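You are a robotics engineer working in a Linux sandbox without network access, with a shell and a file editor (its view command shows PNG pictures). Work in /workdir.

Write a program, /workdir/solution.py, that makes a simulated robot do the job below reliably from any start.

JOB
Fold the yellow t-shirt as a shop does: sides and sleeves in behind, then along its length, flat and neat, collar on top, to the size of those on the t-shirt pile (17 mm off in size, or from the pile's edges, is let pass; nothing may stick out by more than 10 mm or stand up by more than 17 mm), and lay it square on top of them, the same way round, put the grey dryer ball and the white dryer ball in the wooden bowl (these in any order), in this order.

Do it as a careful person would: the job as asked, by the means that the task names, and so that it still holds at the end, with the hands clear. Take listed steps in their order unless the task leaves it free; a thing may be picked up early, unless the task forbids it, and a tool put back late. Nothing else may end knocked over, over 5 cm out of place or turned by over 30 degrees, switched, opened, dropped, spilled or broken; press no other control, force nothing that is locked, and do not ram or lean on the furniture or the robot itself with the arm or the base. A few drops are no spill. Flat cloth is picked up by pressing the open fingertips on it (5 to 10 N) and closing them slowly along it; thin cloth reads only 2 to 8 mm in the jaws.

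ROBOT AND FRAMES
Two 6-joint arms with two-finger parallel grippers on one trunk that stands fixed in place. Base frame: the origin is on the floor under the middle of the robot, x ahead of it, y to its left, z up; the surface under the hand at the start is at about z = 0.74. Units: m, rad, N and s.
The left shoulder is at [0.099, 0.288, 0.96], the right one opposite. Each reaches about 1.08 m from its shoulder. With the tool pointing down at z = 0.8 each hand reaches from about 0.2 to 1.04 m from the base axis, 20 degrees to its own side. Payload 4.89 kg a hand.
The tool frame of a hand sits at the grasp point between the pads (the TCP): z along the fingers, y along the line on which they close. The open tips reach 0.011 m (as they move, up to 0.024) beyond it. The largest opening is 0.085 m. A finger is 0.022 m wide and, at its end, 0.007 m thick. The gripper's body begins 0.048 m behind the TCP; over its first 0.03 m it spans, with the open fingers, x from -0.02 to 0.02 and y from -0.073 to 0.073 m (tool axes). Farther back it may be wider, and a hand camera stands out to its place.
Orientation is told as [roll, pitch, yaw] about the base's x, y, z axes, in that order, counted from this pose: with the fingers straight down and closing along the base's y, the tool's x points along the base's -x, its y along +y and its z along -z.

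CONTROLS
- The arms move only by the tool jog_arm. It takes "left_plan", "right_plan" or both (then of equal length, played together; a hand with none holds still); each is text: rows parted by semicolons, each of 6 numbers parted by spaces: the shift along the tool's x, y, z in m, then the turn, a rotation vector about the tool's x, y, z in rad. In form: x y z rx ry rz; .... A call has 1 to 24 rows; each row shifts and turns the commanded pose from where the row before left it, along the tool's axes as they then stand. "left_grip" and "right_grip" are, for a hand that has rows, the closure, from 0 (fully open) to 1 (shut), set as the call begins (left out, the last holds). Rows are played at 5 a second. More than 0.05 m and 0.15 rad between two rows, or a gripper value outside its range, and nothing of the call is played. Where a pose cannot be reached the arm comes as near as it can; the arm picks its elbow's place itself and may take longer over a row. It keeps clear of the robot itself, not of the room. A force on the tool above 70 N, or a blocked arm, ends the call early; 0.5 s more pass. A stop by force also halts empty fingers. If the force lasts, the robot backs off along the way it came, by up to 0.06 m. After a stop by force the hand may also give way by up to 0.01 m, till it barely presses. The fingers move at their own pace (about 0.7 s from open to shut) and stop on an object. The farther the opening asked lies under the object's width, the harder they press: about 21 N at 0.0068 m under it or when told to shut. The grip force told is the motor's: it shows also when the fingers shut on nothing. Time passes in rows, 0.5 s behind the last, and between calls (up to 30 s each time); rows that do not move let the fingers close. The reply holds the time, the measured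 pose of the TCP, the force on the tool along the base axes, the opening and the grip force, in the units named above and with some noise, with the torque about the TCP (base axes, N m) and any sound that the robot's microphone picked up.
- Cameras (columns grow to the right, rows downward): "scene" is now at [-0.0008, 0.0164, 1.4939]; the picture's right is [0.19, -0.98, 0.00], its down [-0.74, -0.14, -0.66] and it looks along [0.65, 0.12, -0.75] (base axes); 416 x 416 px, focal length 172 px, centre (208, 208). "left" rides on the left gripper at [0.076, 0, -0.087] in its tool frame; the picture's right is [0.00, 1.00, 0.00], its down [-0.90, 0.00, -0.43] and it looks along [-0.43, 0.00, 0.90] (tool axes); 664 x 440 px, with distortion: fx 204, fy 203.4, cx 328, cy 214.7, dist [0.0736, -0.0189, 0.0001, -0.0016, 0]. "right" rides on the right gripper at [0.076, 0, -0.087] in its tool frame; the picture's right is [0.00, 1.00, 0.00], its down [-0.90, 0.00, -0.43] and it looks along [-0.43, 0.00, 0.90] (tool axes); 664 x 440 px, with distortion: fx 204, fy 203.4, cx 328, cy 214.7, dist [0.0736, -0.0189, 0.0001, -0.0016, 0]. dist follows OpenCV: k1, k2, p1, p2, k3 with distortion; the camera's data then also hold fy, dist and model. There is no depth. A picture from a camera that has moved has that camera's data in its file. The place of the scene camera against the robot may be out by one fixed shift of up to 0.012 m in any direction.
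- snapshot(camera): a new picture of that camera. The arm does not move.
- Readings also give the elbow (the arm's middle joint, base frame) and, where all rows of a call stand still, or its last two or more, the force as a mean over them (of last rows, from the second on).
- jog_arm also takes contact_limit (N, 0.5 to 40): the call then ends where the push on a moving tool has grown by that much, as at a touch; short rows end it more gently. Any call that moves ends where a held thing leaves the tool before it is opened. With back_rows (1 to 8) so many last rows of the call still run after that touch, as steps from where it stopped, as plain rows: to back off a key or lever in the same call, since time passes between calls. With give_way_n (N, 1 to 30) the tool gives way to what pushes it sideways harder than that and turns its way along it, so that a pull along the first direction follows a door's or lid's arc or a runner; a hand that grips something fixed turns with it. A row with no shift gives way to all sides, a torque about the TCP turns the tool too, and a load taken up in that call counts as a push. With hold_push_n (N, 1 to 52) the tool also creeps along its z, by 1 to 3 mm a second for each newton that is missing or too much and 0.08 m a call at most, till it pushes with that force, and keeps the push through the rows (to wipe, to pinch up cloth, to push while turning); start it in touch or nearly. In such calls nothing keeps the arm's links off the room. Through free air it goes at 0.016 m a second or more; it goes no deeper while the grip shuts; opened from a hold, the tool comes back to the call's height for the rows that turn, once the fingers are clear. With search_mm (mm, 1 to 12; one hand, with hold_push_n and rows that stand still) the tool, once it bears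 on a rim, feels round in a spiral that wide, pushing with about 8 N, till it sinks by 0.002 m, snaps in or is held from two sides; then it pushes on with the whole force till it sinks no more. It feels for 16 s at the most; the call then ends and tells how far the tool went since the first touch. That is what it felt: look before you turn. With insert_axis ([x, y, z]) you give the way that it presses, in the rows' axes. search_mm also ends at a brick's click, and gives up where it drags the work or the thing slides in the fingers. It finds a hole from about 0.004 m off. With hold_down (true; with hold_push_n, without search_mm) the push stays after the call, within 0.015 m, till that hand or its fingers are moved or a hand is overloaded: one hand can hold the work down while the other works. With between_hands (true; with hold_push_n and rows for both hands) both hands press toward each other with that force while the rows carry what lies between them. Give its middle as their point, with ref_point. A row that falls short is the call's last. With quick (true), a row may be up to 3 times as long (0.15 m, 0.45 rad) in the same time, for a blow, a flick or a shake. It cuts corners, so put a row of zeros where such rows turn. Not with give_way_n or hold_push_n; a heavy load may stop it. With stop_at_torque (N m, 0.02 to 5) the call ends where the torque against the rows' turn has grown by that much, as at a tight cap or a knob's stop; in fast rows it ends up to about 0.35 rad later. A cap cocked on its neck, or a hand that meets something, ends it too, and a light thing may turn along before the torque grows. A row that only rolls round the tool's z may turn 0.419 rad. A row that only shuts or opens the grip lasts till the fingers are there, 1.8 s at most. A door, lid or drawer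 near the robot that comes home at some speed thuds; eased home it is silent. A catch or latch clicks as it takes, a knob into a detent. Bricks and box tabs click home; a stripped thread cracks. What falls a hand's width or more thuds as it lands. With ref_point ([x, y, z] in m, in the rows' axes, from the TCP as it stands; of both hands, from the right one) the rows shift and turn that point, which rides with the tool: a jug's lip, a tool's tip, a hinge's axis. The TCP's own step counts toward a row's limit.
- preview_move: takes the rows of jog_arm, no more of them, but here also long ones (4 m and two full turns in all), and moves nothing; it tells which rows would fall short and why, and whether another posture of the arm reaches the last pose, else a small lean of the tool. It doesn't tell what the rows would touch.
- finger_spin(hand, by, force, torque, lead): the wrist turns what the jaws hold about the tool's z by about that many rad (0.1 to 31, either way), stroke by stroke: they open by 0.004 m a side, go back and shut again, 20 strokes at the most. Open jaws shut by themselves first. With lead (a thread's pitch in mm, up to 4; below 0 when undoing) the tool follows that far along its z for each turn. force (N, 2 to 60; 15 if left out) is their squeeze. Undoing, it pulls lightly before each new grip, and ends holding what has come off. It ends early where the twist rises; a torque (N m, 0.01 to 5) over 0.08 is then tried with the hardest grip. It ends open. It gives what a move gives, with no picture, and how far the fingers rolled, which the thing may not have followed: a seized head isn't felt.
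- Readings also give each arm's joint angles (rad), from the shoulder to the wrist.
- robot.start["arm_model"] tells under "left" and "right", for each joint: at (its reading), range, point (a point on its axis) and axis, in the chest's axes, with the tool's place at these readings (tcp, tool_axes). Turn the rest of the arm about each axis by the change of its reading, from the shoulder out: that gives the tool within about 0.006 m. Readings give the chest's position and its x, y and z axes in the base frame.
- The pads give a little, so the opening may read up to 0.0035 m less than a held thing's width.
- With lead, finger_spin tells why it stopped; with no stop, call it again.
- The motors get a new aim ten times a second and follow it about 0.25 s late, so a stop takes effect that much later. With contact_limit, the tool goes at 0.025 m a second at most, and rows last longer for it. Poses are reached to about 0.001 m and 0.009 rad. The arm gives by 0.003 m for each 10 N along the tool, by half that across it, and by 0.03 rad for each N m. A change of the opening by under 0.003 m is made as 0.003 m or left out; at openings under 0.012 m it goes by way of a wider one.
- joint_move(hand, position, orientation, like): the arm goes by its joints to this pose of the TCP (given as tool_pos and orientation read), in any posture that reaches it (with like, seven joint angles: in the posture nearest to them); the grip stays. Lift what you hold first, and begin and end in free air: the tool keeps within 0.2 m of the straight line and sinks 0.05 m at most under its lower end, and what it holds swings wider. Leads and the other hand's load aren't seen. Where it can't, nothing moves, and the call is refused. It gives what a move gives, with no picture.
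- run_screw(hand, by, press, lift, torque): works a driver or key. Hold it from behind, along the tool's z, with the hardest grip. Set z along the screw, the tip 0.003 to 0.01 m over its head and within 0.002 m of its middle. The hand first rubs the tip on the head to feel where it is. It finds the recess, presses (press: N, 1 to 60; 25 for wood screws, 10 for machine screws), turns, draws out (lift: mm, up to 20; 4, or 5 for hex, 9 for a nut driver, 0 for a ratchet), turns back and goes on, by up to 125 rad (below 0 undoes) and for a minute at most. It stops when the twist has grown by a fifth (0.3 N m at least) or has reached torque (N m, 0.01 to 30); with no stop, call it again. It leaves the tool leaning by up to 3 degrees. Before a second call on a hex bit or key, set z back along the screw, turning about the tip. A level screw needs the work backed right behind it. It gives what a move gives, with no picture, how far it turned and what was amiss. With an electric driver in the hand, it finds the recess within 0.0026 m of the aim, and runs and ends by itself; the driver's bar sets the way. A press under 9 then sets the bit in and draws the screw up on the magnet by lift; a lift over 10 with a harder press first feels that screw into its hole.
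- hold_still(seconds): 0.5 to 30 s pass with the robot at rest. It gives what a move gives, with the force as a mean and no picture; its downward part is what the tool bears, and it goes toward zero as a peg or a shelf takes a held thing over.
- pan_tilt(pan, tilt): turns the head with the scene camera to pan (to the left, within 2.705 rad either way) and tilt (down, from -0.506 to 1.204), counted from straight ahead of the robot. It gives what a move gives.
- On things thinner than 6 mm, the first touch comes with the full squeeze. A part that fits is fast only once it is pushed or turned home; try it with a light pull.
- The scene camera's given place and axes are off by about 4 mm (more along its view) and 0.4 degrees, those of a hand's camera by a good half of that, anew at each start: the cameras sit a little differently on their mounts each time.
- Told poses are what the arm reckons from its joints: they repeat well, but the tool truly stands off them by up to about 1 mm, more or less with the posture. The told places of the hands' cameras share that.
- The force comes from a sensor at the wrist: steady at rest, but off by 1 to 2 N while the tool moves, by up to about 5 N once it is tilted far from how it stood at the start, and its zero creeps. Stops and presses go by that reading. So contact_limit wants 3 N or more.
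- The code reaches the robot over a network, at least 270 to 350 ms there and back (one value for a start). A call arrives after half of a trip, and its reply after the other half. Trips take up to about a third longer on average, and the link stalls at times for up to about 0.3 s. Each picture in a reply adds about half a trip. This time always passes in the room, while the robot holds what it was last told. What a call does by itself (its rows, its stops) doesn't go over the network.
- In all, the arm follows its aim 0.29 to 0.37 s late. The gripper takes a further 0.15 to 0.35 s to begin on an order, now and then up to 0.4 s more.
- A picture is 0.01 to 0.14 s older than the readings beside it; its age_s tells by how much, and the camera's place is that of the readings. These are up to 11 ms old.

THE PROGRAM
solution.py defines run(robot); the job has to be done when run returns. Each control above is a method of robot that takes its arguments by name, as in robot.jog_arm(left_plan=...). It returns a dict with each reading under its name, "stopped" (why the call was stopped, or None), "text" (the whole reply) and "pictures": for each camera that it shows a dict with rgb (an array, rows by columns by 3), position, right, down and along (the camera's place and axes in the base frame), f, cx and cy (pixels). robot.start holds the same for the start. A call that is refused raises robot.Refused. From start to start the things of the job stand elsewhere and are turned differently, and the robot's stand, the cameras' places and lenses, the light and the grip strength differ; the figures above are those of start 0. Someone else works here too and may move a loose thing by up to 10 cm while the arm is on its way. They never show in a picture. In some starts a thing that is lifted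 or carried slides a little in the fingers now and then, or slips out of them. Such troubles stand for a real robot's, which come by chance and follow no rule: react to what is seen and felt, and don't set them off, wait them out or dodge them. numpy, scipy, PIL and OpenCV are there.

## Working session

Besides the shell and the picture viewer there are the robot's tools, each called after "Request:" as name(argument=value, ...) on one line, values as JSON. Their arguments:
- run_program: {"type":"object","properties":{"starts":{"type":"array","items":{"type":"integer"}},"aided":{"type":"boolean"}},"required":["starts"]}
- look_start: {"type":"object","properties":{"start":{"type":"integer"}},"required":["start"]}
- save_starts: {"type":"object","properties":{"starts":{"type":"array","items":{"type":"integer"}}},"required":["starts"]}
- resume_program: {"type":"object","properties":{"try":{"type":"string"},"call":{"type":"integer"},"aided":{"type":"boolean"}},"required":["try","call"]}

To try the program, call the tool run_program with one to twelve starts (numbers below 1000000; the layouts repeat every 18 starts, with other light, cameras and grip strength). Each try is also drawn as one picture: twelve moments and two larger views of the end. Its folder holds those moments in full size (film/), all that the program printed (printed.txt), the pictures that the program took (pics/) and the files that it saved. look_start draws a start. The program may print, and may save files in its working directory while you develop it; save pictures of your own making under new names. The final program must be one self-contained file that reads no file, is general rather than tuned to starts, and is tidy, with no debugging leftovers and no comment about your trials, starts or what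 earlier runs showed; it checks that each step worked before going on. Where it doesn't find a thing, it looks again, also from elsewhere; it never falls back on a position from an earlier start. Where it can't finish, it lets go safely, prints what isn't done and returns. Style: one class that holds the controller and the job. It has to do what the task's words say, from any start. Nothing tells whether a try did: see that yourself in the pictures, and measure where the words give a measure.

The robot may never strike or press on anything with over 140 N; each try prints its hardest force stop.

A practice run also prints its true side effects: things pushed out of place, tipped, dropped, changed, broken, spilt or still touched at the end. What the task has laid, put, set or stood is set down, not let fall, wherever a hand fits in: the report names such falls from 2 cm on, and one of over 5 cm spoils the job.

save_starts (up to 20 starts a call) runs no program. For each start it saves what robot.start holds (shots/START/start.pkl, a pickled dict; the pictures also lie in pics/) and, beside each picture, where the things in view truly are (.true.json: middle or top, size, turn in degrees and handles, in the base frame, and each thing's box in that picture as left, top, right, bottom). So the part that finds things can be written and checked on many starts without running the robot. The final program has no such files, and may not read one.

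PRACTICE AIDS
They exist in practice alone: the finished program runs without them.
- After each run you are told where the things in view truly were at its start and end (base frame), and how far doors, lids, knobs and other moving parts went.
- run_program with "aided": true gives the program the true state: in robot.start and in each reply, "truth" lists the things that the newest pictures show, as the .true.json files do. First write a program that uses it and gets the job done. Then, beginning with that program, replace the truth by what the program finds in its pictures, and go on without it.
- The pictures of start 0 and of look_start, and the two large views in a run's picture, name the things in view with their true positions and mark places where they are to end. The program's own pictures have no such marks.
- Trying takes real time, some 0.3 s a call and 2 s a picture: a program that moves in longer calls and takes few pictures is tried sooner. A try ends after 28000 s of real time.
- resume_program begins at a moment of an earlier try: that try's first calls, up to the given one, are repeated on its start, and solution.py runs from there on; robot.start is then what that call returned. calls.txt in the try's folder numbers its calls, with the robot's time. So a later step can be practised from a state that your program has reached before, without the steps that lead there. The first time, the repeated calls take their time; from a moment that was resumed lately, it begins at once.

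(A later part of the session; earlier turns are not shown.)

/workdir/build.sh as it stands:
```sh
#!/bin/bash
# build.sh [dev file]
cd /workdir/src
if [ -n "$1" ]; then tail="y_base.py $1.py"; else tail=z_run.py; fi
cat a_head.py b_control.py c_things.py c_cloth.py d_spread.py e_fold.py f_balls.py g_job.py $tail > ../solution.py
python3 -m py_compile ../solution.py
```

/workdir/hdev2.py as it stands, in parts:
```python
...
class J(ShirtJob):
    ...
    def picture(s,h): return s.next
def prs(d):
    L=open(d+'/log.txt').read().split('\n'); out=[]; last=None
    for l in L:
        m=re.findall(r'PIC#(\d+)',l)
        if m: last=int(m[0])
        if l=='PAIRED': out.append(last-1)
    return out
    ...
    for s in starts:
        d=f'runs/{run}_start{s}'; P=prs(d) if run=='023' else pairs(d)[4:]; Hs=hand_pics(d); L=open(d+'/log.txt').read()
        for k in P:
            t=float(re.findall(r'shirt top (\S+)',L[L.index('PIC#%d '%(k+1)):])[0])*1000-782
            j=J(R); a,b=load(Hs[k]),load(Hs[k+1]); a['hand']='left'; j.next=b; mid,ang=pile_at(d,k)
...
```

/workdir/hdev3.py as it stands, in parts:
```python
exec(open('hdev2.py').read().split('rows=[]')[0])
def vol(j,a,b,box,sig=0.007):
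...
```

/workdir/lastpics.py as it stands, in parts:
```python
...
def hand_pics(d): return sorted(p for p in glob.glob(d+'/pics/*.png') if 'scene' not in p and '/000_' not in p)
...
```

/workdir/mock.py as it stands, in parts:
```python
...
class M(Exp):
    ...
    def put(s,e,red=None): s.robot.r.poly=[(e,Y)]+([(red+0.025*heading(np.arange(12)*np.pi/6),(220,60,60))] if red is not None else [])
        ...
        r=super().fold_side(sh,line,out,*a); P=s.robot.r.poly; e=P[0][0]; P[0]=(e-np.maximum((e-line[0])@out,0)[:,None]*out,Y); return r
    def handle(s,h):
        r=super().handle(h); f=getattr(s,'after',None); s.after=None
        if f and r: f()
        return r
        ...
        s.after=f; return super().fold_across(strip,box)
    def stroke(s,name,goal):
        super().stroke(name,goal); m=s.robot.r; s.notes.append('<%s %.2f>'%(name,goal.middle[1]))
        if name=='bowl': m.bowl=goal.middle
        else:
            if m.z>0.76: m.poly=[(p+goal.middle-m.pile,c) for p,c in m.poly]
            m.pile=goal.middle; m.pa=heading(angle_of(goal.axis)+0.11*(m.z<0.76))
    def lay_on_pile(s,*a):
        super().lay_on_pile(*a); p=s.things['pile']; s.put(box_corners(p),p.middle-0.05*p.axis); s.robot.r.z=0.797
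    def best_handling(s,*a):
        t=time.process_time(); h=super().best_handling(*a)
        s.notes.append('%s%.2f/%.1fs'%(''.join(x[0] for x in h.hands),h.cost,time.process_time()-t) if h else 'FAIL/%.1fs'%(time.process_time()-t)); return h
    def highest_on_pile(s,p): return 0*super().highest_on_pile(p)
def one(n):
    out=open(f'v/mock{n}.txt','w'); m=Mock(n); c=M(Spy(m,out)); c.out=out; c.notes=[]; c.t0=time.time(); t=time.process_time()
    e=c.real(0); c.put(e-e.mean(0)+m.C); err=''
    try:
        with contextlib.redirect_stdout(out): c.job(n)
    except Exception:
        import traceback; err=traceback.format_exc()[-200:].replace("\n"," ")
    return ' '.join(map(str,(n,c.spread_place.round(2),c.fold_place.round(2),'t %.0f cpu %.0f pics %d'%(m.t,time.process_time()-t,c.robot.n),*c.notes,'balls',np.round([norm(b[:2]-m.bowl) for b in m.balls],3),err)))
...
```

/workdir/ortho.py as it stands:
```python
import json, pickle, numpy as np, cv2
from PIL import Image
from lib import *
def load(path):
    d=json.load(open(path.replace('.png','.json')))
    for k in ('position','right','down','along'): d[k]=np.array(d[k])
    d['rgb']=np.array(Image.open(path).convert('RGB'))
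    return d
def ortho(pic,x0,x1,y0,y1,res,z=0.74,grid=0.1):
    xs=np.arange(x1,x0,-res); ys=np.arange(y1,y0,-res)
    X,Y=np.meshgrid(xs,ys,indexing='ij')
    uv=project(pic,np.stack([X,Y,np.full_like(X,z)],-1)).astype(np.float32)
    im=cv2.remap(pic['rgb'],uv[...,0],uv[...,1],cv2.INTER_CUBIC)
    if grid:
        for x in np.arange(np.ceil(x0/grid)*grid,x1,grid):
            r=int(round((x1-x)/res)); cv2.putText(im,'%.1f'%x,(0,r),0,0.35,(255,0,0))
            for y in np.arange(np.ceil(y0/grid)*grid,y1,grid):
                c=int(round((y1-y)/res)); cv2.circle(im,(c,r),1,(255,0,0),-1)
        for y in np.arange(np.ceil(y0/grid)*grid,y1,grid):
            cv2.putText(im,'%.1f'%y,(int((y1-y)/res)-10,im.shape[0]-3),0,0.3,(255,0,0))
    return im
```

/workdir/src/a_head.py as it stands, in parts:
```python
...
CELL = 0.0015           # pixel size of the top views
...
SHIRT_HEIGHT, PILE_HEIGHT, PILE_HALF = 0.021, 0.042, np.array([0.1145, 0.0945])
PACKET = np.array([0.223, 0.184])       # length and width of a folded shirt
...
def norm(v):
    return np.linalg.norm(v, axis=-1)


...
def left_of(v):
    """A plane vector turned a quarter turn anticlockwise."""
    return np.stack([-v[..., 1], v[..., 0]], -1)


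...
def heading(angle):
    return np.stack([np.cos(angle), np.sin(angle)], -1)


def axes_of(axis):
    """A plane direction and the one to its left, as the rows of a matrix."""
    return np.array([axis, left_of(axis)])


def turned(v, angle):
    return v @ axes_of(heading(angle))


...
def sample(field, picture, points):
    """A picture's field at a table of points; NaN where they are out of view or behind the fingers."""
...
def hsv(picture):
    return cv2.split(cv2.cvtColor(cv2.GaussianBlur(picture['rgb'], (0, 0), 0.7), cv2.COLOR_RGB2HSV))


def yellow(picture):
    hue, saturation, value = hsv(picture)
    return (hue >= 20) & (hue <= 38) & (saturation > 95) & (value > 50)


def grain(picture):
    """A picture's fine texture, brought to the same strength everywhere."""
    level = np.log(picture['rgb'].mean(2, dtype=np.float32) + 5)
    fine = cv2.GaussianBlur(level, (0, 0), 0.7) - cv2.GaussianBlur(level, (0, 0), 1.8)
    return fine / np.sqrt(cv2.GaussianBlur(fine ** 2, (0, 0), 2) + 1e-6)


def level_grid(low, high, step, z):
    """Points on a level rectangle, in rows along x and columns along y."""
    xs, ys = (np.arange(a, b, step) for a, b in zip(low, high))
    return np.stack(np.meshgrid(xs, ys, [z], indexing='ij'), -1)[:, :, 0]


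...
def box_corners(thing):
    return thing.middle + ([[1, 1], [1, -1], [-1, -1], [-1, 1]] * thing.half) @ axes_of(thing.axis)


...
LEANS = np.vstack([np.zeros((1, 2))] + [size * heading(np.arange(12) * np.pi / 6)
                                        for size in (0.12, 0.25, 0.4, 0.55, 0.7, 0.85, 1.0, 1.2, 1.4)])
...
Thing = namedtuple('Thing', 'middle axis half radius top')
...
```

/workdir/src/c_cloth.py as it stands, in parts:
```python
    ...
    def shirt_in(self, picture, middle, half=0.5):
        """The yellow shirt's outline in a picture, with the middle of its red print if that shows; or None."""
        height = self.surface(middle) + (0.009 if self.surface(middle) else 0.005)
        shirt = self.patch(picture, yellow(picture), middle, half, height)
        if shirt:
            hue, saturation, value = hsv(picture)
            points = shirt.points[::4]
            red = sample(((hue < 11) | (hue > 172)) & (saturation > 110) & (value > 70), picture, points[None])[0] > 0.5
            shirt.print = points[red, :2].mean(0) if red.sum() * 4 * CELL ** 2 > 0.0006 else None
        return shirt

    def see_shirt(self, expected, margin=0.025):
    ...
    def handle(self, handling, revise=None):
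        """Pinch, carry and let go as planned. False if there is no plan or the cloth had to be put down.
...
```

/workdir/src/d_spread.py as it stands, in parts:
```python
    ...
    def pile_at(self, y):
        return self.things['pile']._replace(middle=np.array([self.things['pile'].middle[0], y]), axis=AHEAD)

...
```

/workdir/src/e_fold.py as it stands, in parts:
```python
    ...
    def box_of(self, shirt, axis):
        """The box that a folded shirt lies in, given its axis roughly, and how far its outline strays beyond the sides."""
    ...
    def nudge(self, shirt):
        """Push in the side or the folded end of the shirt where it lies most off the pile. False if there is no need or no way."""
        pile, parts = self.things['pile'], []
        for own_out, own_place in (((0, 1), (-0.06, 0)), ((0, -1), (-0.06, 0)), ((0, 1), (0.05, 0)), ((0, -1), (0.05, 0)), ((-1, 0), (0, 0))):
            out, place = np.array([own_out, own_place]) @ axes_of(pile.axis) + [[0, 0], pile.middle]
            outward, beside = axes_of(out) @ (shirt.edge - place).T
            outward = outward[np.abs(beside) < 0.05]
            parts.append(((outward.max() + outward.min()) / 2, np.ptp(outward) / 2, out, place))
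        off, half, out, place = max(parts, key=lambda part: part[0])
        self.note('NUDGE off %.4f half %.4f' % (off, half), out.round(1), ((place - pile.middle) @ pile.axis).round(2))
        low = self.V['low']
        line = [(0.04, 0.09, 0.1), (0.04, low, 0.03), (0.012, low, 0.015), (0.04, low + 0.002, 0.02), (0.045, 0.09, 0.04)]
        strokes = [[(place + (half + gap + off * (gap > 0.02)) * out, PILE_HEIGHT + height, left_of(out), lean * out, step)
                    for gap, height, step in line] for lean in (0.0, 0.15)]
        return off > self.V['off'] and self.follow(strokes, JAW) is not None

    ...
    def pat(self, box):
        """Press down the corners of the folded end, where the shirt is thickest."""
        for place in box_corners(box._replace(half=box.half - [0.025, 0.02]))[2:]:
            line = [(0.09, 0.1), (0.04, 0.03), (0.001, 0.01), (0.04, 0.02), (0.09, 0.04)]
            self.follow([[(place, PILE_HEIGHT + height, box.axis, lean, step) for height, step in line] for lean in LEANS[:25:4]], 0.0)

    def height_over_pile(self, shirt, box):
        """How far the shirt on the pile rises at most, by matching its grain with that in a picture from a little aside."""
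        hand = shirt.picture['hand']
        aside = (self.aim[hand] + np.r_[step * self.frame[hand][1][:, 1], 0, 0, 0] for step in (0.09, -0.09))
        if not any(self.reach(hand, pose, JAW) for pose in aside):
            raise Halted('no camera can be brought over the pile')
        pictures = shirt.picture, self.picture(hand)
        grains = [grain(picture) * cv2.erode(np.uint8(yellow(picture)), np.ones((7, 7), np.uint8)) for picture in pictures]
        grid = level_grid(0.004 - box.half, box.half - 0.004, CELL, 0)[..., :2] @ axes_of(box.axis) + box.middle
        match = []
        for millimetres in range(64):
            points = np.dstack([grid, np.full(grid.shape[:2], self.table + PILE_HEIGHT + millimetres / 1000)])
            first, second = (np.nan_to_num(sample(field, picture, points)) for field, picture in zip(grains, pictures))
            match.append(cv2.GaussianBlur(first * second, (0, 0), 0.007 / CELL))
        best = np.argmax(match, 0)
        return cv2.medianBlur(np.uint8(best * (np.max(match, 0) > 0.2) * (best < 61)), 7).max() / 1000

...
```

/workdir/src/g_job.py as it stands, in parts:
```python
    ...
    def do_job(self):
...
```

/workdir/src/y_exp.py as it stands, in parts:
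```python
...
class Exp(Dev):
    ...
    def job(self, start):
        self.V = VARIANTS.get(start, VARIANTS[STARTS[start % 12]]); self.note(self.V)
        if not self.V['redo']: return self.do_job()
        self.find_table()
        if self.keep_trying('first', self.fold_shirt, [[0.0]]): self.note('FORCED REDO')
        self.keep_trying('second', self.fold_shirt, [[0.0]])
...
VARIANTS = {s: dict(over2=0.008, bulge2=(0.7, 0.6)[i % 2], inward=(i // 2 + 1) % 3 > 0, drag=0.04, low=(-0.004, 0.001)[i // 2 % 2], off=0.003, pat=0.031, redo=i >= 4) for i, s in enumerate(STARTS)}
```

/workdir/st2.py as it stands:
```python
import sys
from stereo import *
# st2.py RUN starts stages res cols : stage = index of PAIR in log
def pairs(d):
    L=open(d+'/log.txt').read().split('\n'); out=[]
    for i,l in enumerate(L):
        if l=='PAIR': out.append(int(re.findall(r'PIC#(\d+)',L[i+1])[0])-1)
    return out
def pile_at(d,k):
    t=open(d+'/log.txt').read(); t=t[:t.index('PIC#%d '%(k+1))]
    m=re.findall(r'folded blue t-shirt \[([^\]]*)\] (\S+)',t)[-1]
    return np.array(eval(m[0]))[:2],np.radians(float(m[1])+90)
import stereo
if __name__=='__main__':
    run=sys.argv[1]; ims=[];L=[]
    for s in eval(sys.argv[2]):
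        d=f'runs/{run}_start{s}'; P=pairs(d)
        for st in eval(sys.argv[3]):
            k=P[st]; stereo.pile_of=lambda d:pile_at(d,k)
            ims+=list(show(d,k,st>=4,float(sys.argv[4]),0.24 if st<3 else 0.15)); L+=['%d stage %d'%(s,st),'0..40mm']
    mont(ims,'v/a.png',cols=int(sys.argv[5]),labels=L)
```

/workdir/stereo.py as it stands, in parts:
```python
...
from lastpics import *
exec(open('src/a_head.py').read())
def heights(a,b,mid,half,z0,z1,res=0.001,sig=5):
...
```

View /workdir/v/a.png

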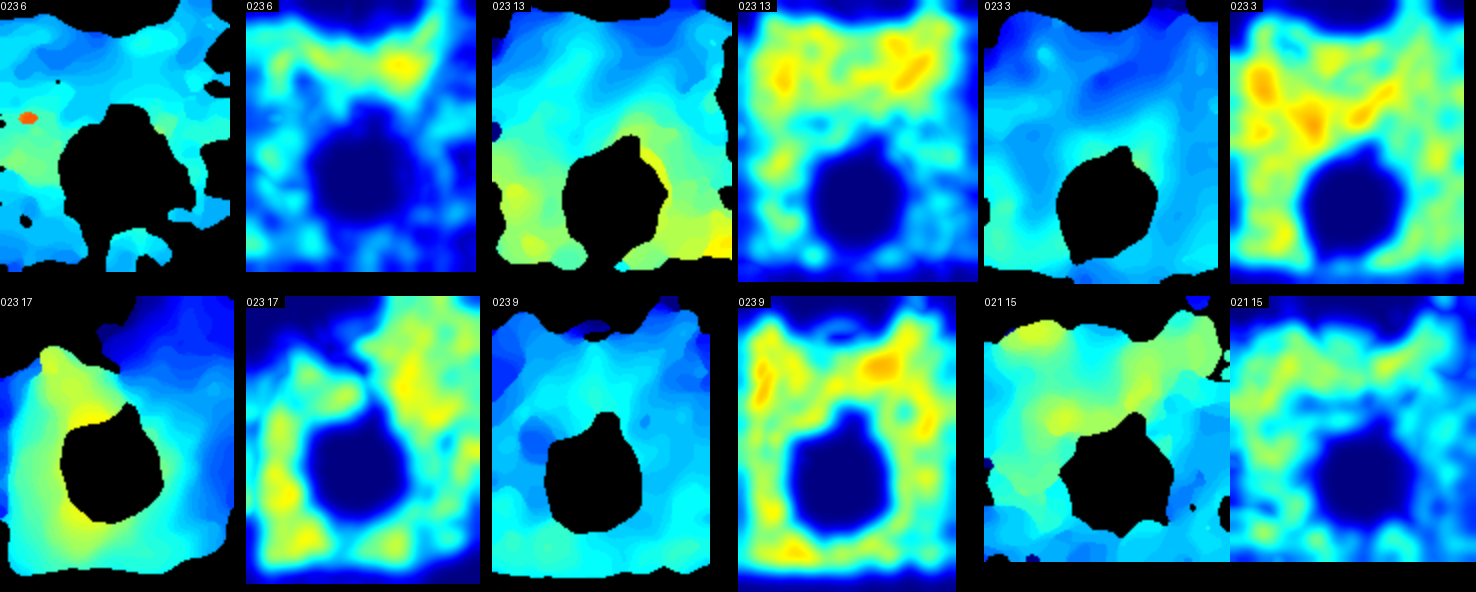

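```bash
cd /workdir; export OMP_NUM_THREADS=1 OPENBLAS_NUM_THREADS=1; cat > hdev4.py <<'E'
exec(open('hdev2.py').read().split('rows=[]')[0])
def red(p):
    h,s,v=hsv(p); return ((h<11)|(h>172))&(s>110)&(v>70)
def vol(j,a,b,box,sig=0.007):
    grains=[grain(p)*cv2.erode(cv2.morphologyEx(np.uint8(yellow(p)|red(p)),cv2.MORPH_CLOSE,np.ones((5,5),np.uint8)),np.ones((7,7),np.uint8)) for p in (a,b)]
    grid=level_grid(0.004-box.half,box.half-0.004,CELL,0)[...,:2]@axes_of(box.axis)+box.middle; M=[]
    for mm in range(64):
        P=np.dstack([grid,np.full(grid.shape[:2],0.782+mm/1000)]); f,s=(np.nan_to_num(sample(g,p,P)) for g,p in zip(grains,(a,b))); M.append(cv2.GaussianBlur(f*s,(0,0),sig/CELL))
    return np.array(M)
rows=[]
for run,starts in (('021',[0,18,12,26,15,11,16,8,30]),('022',[8,26,12,30,15,33,16,2,14]),('023',[7,13,17,9,1,3,4,6,10,18])):
    for s in starts:
        d=f'runs/{run}_start{s}'; P=prs(d) if run=='023' else pairs(d)[4:]; Hs=hand_pics(d); L=open(d+'/log.txt').read()
        for k in P:
            t=float(re.findall(r'shirt top (\S+)',L[L.index('PIC#%d '%(k+1)):])[0])*1000-782
            j=J(R); a,b=load(Hs[k]),load(Hs[k+1]); mid,ang=pile_at(d,k)
            j.things['pile']=Thing(mid,heading(ang),PILE_HALF,0,0.782)
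            try: box=j.box_of(j.shirt_in(a,mid),heading(ang))[0]
            except Halted: continue
            M=vol(j,a,b,box); H=M.argmax(0); C=M.max(0); r=[t]
            for thr,kk in ((0.2,7),(0.25,7),(0.2,11),(0.2,15),(0.25,11)): r.append(cv2.medianBlur(np.uint8(H*(C>thr)),kk).max())
            rows.append(r); print((s,*[int(round(x)) for x in r]),end=' ')
R=np.array(rows,float); ok=R[:,0]<45; print(); E=R[:,1:]-R[:,:1]; print(E[ok].mean(0),E[ok].std(0),E[~ok].mean(0))
E
python3 hdev4.py
```

```text
(0, 32, 33, 32, 32, 31, 31) (18, 38, 34, 34, 33, 32, 33) (12, 44, 42, 42, 40, 39, 40) (26, 57, 55, 51, 50, 47, 50) (15, 46, 37, 37, 37, 36, 37) (11, 40, 41, 41, 41, 40, 41) (16, 48, 52, 52, 52, 51, 52) (8, 50, 45, 44, 44, 43, 44) (30, 45, 42, 42, 42, 41, 41) (8, 37, 37, 37, 35, 35, 35) (8, 37, 35, 35, 35, 34, 35) (8, 37, 38, 38, 37, 37, 37) (26, 40, 38, 38, 37, 37, 37) (26, 40, 41, 40, 39, 38, 39) (26, 38, 37, 37, 37, 37, 37) (12, 39, 36, 36, 36, 35, 36) (12, 39, 37, 37, 37, 37, 37) (12, 38, 39, 39, 35, 35, 34) (30, 33, 31, 31, 31, 30, 31) (30, 56, 52, 52, 52, 52, 52) (30, 58, 53, 52, 53, 52, 52) (15, 35, 32, 31, 31, 31, 31) (15, 35, 31, 31, 31, 30, 30) (15, 38, 33, 33, 33, 31, 33) (33, 36, 34, 34, 34, 33, 34) (33, 36, 35, 35, 34, 33, 34) (33, 51, 45, 45, 45, 45, 45) (16, 36, 36, 36, 36, 36, 36) (16, 39, 39, 39, 39, 37, 37) (16, 48, 48, 48, 48, 48, 48) (2, 39, 36, 36, 36, 35, 36) (2, 39, 38, 38, 37, 36, 37) (2, 41, 38, 38, 38, 38, 38) (14, 35, 29, 29, 29, 28, 29) (14, 35, 31, 31, 31, 30, 31) (7, 35, 35, 35, 34, 34, 34) (7, 36, 35, 35, 35, 34, 35) (13, 35, 41, 40, 40, 40, 39) (13, 33, 36, 36, 35, 35, 35) (17, 49, 43, 43, 43, 42, 42) (17, 48, 43, 42, 42, 40, 40) (9, 33, 30, 30, 30, 29, 29) (9, 31, 28, 27, 27, 26, 26) (1, 36, 39, 39, 38, 37, 38) (1, 36, 38, 37, 36, 36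, 36) (3, 38, 33, 33, 33, 32, 33) (3, 38, 36, 36, 36, 33, 35) (4, 36, 35, 35, 34, 34, 34) (4, 33, 33, 33, 32, 32, 32) (6, 32, 35, 35, 35, 34, 34) (6, 31, 50, 50, 34, 31, 31) (10, 31, 26, 26, 26, 26, 26) (10, 28, 23, 23, 23, 23, 23) (18, 33, 34, 31, 32, 31, 30) (18, 32, 33, 33, 32, 30, 31) 
[-0.72727273 -0.93181818 -1.75       -2.52272727 -2.11363636] [3.93910255 3.89870449 2.40383217 2.48164751 2.23826139] [-3.72727273 -4.36363636 -4.36363636 -5.36363636 -4.81818182]
```

```bash
cd /workdir; export OMP_NUM_THREADS=1 OPENBLAS_NUM_THREADS=1; cat > ed.py <<'E'
def sub(path, old, new):
    s=open(path).read(); assert s.count(old)==1,(path,s.count(old),old[:60]); open(path,'w').write(s.replace(old,new))
def between(path, a, b, new):
    s=open(path).read(); i=s.index(a); j=s.index(b,i) if b else len(s); open(path,'w').write(s[:i]+new+s[j:])
E
python3 - <<'E'
from ed import *
between('src/a_head.py','def grain(','def level_grid','''def red(picture):
    hue, saturation, value = hsv(picture)
    return ((hue < 11) | (hue > 172)) & (saturation > 110) & (value > 70)


def grain(picture):
    """The fine texture of the shirt in a picture, brought to the same strength everywhere."""
    level = np.log(picture['rgb'].mean(2, dtype=np.float32) + 5)
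    fine = cv2.GaussianBlur(level, (0, 0), 0.7) - cv2.GaussianBlur(level, (0, 0), 1.8)
    shirt = cv2.morphologyEx(np.uint8(yellow(picture) | red(picture)), cv2.MORPH_CLOSE, np.ones((5, 5), np.uint8))
    return fine / np.sqrt(cv2.GaussianBlur(fine ** 2, (0, 0), 2) + 1e-6) * cv2.erode(shirt, np.ones((7, 7), np.uint8))


''')
between('src/c_cloth.py',"            hue, saturation, value = hsv(picture)\n            points","        return shirt\n","""            points = shirt.points[::4]
            printed = sample(red(picture), picture, points[None])[0] > 0.5
            shirt.print = points[printed, :2].mean(0) if printed.sum() * 4 * CELL ** 2 > 0.0006 else None
""")
sub('src/e_fold.py',"[grain(picture) * cv2.erode(np.uint8(yellow(picture)), np.ones((7, 7), np.uint8)) for picture in pictures]","[grain(picture) for picture in pictures]")
sub('src/e_fold.py',"""        best = np.argmax(match, 0)
        return cv2.medianBlur(np.uint8(best * (np.max(match, 0) > 0.2) * (best < 61)), 7).max() / 1000""","""        return cv2.medianBlur(np.uint8(np.argmax(match, 0) * (np.max(match, 0) > 0.2)), 11).max() / 1000""")
between('mock.py',"    def handle(s,h):","    def stroke(","""    def handle(s,h,*a):
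        r=super().handle(h,*a); f=getattr(s,'after',None); s.after=None
        if f and r: f()
        return r
    def onto_hem(s,st,hem,way):
        e=s.robot.r.poly[0][0]; e=e-((e@way).max()-hem@way)*way; c=hem-0.22*way; s.put(c+turned(e-c,0.1))
        r=super().onto_hem(st,hem,way); s.put(e); s.notes.append('hem%.3f'%norm(r[2].points.mean(0)-st[2].points.mean(0))); return r
    def fold_across(s,strip,box):
        def f():
            way=-box.axis; e=s.robot.r.poly[0][0]; mid=((e@way).max()+(e@way).min())/2; e=e+np.maximum(mid-e@way,0)[:,None]*way; s.put(e,(e.max(0)+e.min(0))/2-0.045*way)
        s.after=f; return super().fold_across(strip,box)
    def follow(s,st,*a):
        r=super().follow(st,*a); s.notes.append('F' if r is not None else 'NOFOLLOW'); return r
    def nudge(s,sh):
        r=super().nudge(sh); p=s.things['pile']; s.k=getattr(s,'k',0)+1; o=p.middle+np.array([[0,-0.008],[-0.008,0],[0,0],[0,0],[0,0],[0,0],[0,0],[0,0],[0,0],[0,0],[0,0]][s.k-1])@axes_of(p.axis); s.put(box_corners(p._replace(middle=o,half=PACKET/2)),o-0.045*p.axis); return r
""")
sub('mock.py',"s.put(box_corners(p),p.middle-0.05*p.axis)","s.put(box_corners(p._replace(half=PACKET/2))+0.008*left_of(p.axis),p.middle-0.045*p.axis+0.008*left_of(p.axis))")
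sub('mock.py',"def highest_on_pile(s,p): return 0*super().highest_on_pile(p)","def height_over_pile(s,*a): return 0*super().height_over_pile(*a)+0.035")
sub('mock.py',"            c.job(n)" if False else "c.job(n)","c.V=VARIANTS[5]; c.do_job()")
E
./build.sh y_exp; time python3 mock.py "range(18)"
```

```text
0 [0.33 0.02] [0.31 0.06] t 27 cpu 1 pics 6 balls [0.744 0.747] )-t) if h else 'FAIL/%.1fs'%(time.process_time()-t)); return h                                                          ^^^^^^^ AttributeError: 'types.SimpleNamespace' object has no attribute 'hands' 
1 [0.3 0. ] [0.28 0.  ] t 43 cpu 1 pics 7 balls [0.816 0.82 ] )-t) if h else 'FAIL/%.1fs'%(time.process_time()-t)); return h                                                          ^^^^^^^ AttributeError: 'types.SimpleNamespace' object has no attribute 'hands' 
2 [0.47 0.  ] [0.45 0.  ] t 27 cpu 1 pics 6 balls [0.806 0.852] )-t) if h else 'FAIL/%.1fs'%(time.process_time()-t)); return h                                                          ^^^^^^^ AttributeError: 'types.SimpleNamespace' object has no attribute 'hands' 
3 [ 0.3  -0.06] [ 0.28 -0.01] t 27 cpu 1 pics 6 balls [0.783 0.687] )-t) if h else 'FAIL/%.1fs'%(time.process_time()-t)); return h                                                          ^^^^^^^ AttributeError: 'types.SimpleNamespace' object has no attribute 'hands' 
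4 [0.43 0.  ] [0.41 0.  ] t 10 cpu 1 pics 5 balls [0.773 0.931] )-t) if h else 'FAIL/%.1fs'%(time.process_time()-t)); return h                                                          ^^^^^^^ AttributeError: 'types.SimpleNamespace' object has no attribute 'hands' 
5 [0.51 0.01] [0.49 0.02] t 59 cpu 2 pics 9 F <pile -0.35> balls [0.878 0.899] )-t) if h else 'FAIL/%.1fs'%(time.process_time()-t)); return h                                                          ^^^^^^^ AttributeError: 'types.SimpleNamespace' object has no attribute 'hands' 
6 [ 0.3  -0.05] [0.28 0.01] t 43 cpu 1 pics 7 balls [0.8  0.74] )-t) if h else 'FAIL/%.1fs'%(time.process_time()-t)); return h                                                          ^^^^^^^ AttributeError: 'types.SimpleNamespace' object has no attribute 'hands' 
7 [ 0.3  -0.16] [ 0.28 -0.08] t 24 cpu 1 pics 7 F <bowl 0.19> balls [0.937 0.936] )-t) if h else 'FAIL/%.1fs'%(time.process_time()-t)); return h                                                          ^^^^^^^ AttributeError: 'types.SimpleNamespace' object has no attribute 'hands' 
8 [0.39 0.  ] [0.31 0.07] t 27 cpu 1 pics 6 balls [0.704 0.728] )-t) if h else 'FAIL/%.1fs'%(time.process_time()-t)); return h                                                          ^^^^^^^ AttributeError: 'types.SimpleNamespace' object has no attribute 'hands' 
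9 [ 0.48 -0.04] [0.46 0.  ] t 27 cpu 1 pics 6 balls [0.835 0.743] )-t) if h else 'FAIL/%.1fs'%(time.process_time()-t)); return h                                                          ^^^^^^^ AttributeError: 'types.SimpleNamespace' object has no attribute 'hands' 
10 [0.43 0.  ] [0.41 0.  ] t 10 cpu 1 pics 5 balls [0.694 0.756] )-t) if h else 'FAIL/%.1fs'%(time.process_time()-t)); return h                                                          ^^^^^^^ AttributeError: 'types.SimpleNamespace' object has no attribute 'hands' 
11 [0.43 0.  ] [0.41 0.  ] t 27 cpu 1 pics 6 balls [0.778 0.858] )-t) if h else 'FAIL/%.1fs'%(time.process_time()-t)); return h                                                          ^^^^^^^ AttributeError: 'types.SimpleNamespace' object has no attribute 'hands' 
12 [0.32 0.  ] [0.3 0. ] t 27 cpu 1 pics 6 balls [0.787 0.813] )-t) if h else 'FAIL/%.1fs'%(time.process_time()-t)); return h                                                          ^^^^^^^ AttributeError: 'types.SimpleNamespace' object has no attribute 'hands' 
13 [ 0.48 -0.16] [ 0.46 -0.08] t 26 cpu 2 pics 7 F <bowl 0.19> balls [0.919 1.02 ] )-t) if h else 'FAIL/%.1fs'%(time.process_time()-t)); return h                                                          ^^^^^^^ AttributeError: 'types.SimpleNamespace' object has no attribute 'hands' 
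14 [0.47 0.  ] [0.45 0.  ] t 27 cpu 1 pics 6 balls [0.856 0.942] )-t) if h else 'FAIL/%.1fs'%(time.process_time()-t)); return h                                                          ^^^^^^^ AttributeError: 'types.SimpleNamespace' object has no attribute 'hands' 
15 [0.35 0.  ] [0.3  0.06] t 27 cpu 1 pics 6 balls [0.722 0.764] )-t) if h else 'FAIL/%.1fs'%(time.process_time()-t)); return h                                                          ^^^^^^^ AttributeError: 'types.SimpleNamespace' object has no attribute 'hands' 
16 [0.41 0.  ] [0.36 0.06] t 27 cpu 1 pics 6 balls [0.712 0.671] )-t) if h else 'FAIL/%.1fs'%(time.process_time()-t)); return h                                                          ^^^^^^^ AttributeError: 'types.SimpleNamespace' object has no attribute 'hands' 
17 [0.57 0.01] [0.55 0.04] t 10 cpu 1 pics 5 balls [0.768 0.868] )-t) if h else 'FAIL/%.1fs'%(time.process_time()-t)); return h                                                          ^^^^^^^ AttributeError: 'types.SimpleNamespace' object has no attribute 'hands' 
real	0m12.589s
user	0m22.338s
sys	0m1.284s
```

```bash
cd /workdir; export OMP_NUM_THREADS=1 OPENBLAS_NUM_THREADS=1; sed -i 's/for x in h.hands/for x in h.holding/' mock.py; time python3 mock.py "range(18)"; grep -l -E "ended early|Not done" v/mock*.txt
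```

```text
0 [0.33 0.02] [0.31 0.06] t 299 cpu 8 pics 32 l0.01/0.1s lr0.03/0.2s rl0.03/0.9s rl-3.55/0.3s rl0.15/0.2s lr0.02/0.2s rl0.05/0.2s hem0.018 lr0.02/0.2s F F NOFOLLOW F F balls [0.028 0.024] 
1 [0.3 0. ] [0.28 0.  ] t 285 cpu 9 pics 31 l0.01/0.1s lr0.03/0.2s rl0.03/1.1s rl-3.57/0.3s rl0.06/0.3s lr0.06/0.1s rl0.05/0.2s hem0.018 lr1.09/0.4s F F NOFOLLOW F F balls [0.028 0.024] 
2 [0.47 0.  ] [0.45 0.  ] t 313 cpu 8 pics 33 l0.13/0.1s lr0.03/0.2s rl0.03/0.4s rl-2.32/0.4s lr0.15/0.1s rl0.32/0.3s rl0.05/0.2s hem0.018 lr0.25/0.2s F F F F F balls [0.028 0.024] 
3 [ 0.3  -0.06] [ 0.28 -0.01] t 268 cpu 8 pics 30 l0.01/0.1s lr0.02/0.3s rl0.02/0.5s rl-3.57/0.3s rl0.05/0.3s lr0.07/0.1s rl0.05/0.2s hem0.018 lr0.84/0.3s F F NOFOLLOW F F balls [0.027 0.025] 
4 [0.43 0.  ] [0.41 0.  ] t 295 cpu 8 pics 32 l0.06/0.2s lr0.03/0.2s rl0.03/0.4s rl-3.01/0.3s lr0.10/0.1s rl0.19/0.3s rl0.05/0.2s hem0.018 lr0.37/0.2s F F F F F balls [0.028 0.024] 
5 [0.51 0.01] [0.49 0.02] t 376 cpu 9 pics 39 F <pile -0.35> l0.16/0.1s lr0.10/0.3s rl0.09/0.3s rl-1.43/0.4s lr0.18/0.1s rl0.53/0.3s rl0.05/0.2s hem0.019 lr0.17/0.2s F F F F F F <pile -0.13> balls [0.028 0.023] 
6 [ 0.3  -0.05] [0.28 0.01] t 277 cpu 8 pics 30 l0.01/0.1s lr0.02/0.2s rl0.02/0.5s rl-3.57/0.4s rl0.07/0.3s lr0.05/0.2s rl0.05/0.2s hem0.018 lr1.22/0.3s F NOFOLLOW F F NOFOLLOW balls [0.028 0.024] 
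7 [ 0.3  -0.16] [ 0.28 -0.08] t 318 cpu 9 pics 38 F <bowl 0.19> l0.23/0.2s lr0.03/0.1s rl0.02/0.6s rl-3.57/0.2s rl0.02/0.1s lr0.18/0.1s rl0.02/0.2s hem0.018 FAIL/0.2s F <pile -0.31> lr0.12/0.2s F F NOFOLLOW F F F <bowl 0.04> F <pile -0.77> balls [0.027 0.024] 
8 [0.39 0.  ] [0.31 0.07] t 268 cpu 7 pics 30 l0.01/0.1s lr0.02/0.3s rl0.02/0.3s rl-3.55/0.3s lr0.16/0.1s lr0.02/0.3s rl0.05/0.2s hem0.018 lr0.02/0.2s F F NOFOLLOW F F balls [0.027 0.024] 
9 [ 0.48 -0.04] [0.46 0.  ] t 312 cpu 8 pics 32 l0.15/0.1s lr0.05/0.3s rl0.05/0.4s rl-2.15/0.3s lr0.17/0.1s rl0.29/0.3s rl0.05/0.2s hem0.019 lr0.81/0.2s F F F F F balls [0.027 0.024] 
10 [0.43 0.  ] [0.41 0.  ] t 295 cpu 8 pics 32 l0.07/0.1s lr0.03/0.2s rl0.03/0.4s rl-3.01/0.3s lr0.10/0.1s rl0.19/0.3s rl0.05/0.2s hem0.018 lr0.49/0.3s F F F F F balls [0.028 0.024] 
11 [0.43 0.  ] [0.41 0.  ] t 312 cpu 8 pics 33 l0.06/0.1s lr0.03/0.2s rl0.03/0.4s rl-3.01/0.3s lr0.10/0.1s rl0.19/0.3s rl0.05/0.2s hem0.018 lr0.05/0.2s F F F F F balls [0.027 0.024] 
12 [0.32 0.  ] [0.3 0. ] t 299 cpu 8 pics 32 l0.01/0.1s lr0.03/0.2s rl0.02/0.9s rl-3.57/0.3s rl0.06/0.2s lr0.06/0.1s rl0.05/0.2s hem0.018 lr0.03/0.2s F F NOFOLLOW F F balls [0.028 0.024] 
13 [ 0.48 -0.16] [ 0.46 -0.08] t 336 cpu 10 pics 38 F <bowl 0.19> r0.43/0.2s lr0.15/0.3s rl0.14/1.0s rl-2.12/0.3s rl0.38/0.2s rl0.85/0.2s rl0.05/0.2s hem0.018 FAIL/0.2s F <pile -0.31> lr0.05/0.2s F F F F F F <bowl 0.02> F <pile -0.81> balls [0.028 0.024] 
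14 [0.47 0.  ] [0.45 0.  ] t 313 cpu 8 pics 33 l0.13/0.2s lr0.03/0.2s rl0.03/0.4s rl-2.32/0.3s lr0.17/0.1s rl0.32/0.3s rl0.05/0.2s hem0.019 lr0.64/0.2s F F F F F balls [0.028 0.024] 
15 [0.35 0.  ] [0.3  0.06] t 299 cpu 8 pics 32 l0.01/0.1s lr0.03/0.2s rl0.02/0.5s rl-3.57/0.3s rl0.16/0.2s lr0.02/0.3s rl0.05/0.2s hem0.019 lr0.02/0.2s F F NOFOLLOW F F balls [0.029 0.023] 
16 [0.41 0.  ] [0.36 0.06] t 311 cpu 8 pics 33 l0.02/0.1s lr0.03/0.2s rl0.03/0.4s rl-3.39/0.4s lr0.15/0.1s lr0.02/0.2s rl0.05/0.2s hem0.018 lr0.02/0.2s F F F F F balls [0.028 0.024] 
17 [0.57 0.01] [0.55 0.04] t 296 cpu 8 pics 31 l0.39/0.1s lr0.94/0.3s rl0.95/0.4s rl1.20/1.1s lr0.50/0.1s rl2.54/0.3s rl0.05/0.2s hem0.018 lr0.64/0.2s F F F F F balls [0.027 0.024] 
real	1m17.333s
user	2m21.036s
sys	0m5.639s
```

```bash
cd /workdir; export OMP_NUM_THREADS=1 OPENBLAS_NUM_THREADS=1; python3 - <<'E'
from ed import *
sub('src/e_fold.py',"for lean in (0.0, 0.15)]\n        return off","for lean in (0.0, 0.15, -0.2, -0.35)]\n        return off")
sub('src/e_fold.py',"for lean in LEANS[:25:4]]","for lean in LEANS[:37]]")
E
./build.sh y_exp; python3 mock.py "[0,1,3,6,7,8]" | cut -c 130-
```

```text
 hem0.018 lr0.02/0.2s F F F F F balls [0.028 0.024] 
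em0.018 lr1.09/0.3s F F NOFOLLOW F F balls [0.028 0.024] 
0.2s hem0.018 lr0.84/0.2s F F NOFOLLOW F F balls [0.027 0.025] 
2s hem0.018 lr1.22/0.2s F NOFOLLOW F F NOFOLLOW balls [0.028 0.024] 
8/0.1s rl0.02/0.2s hem0.018 FAIL/0.2s F <pile -0.31> lr0.12/0.2s F F F F F F <bowl 0.04> F <pile -0.77> balls [0.027 0.024] 
 hem0.018 lr0.02/0.2s F F F F F balls [0.027 0.024] 
```

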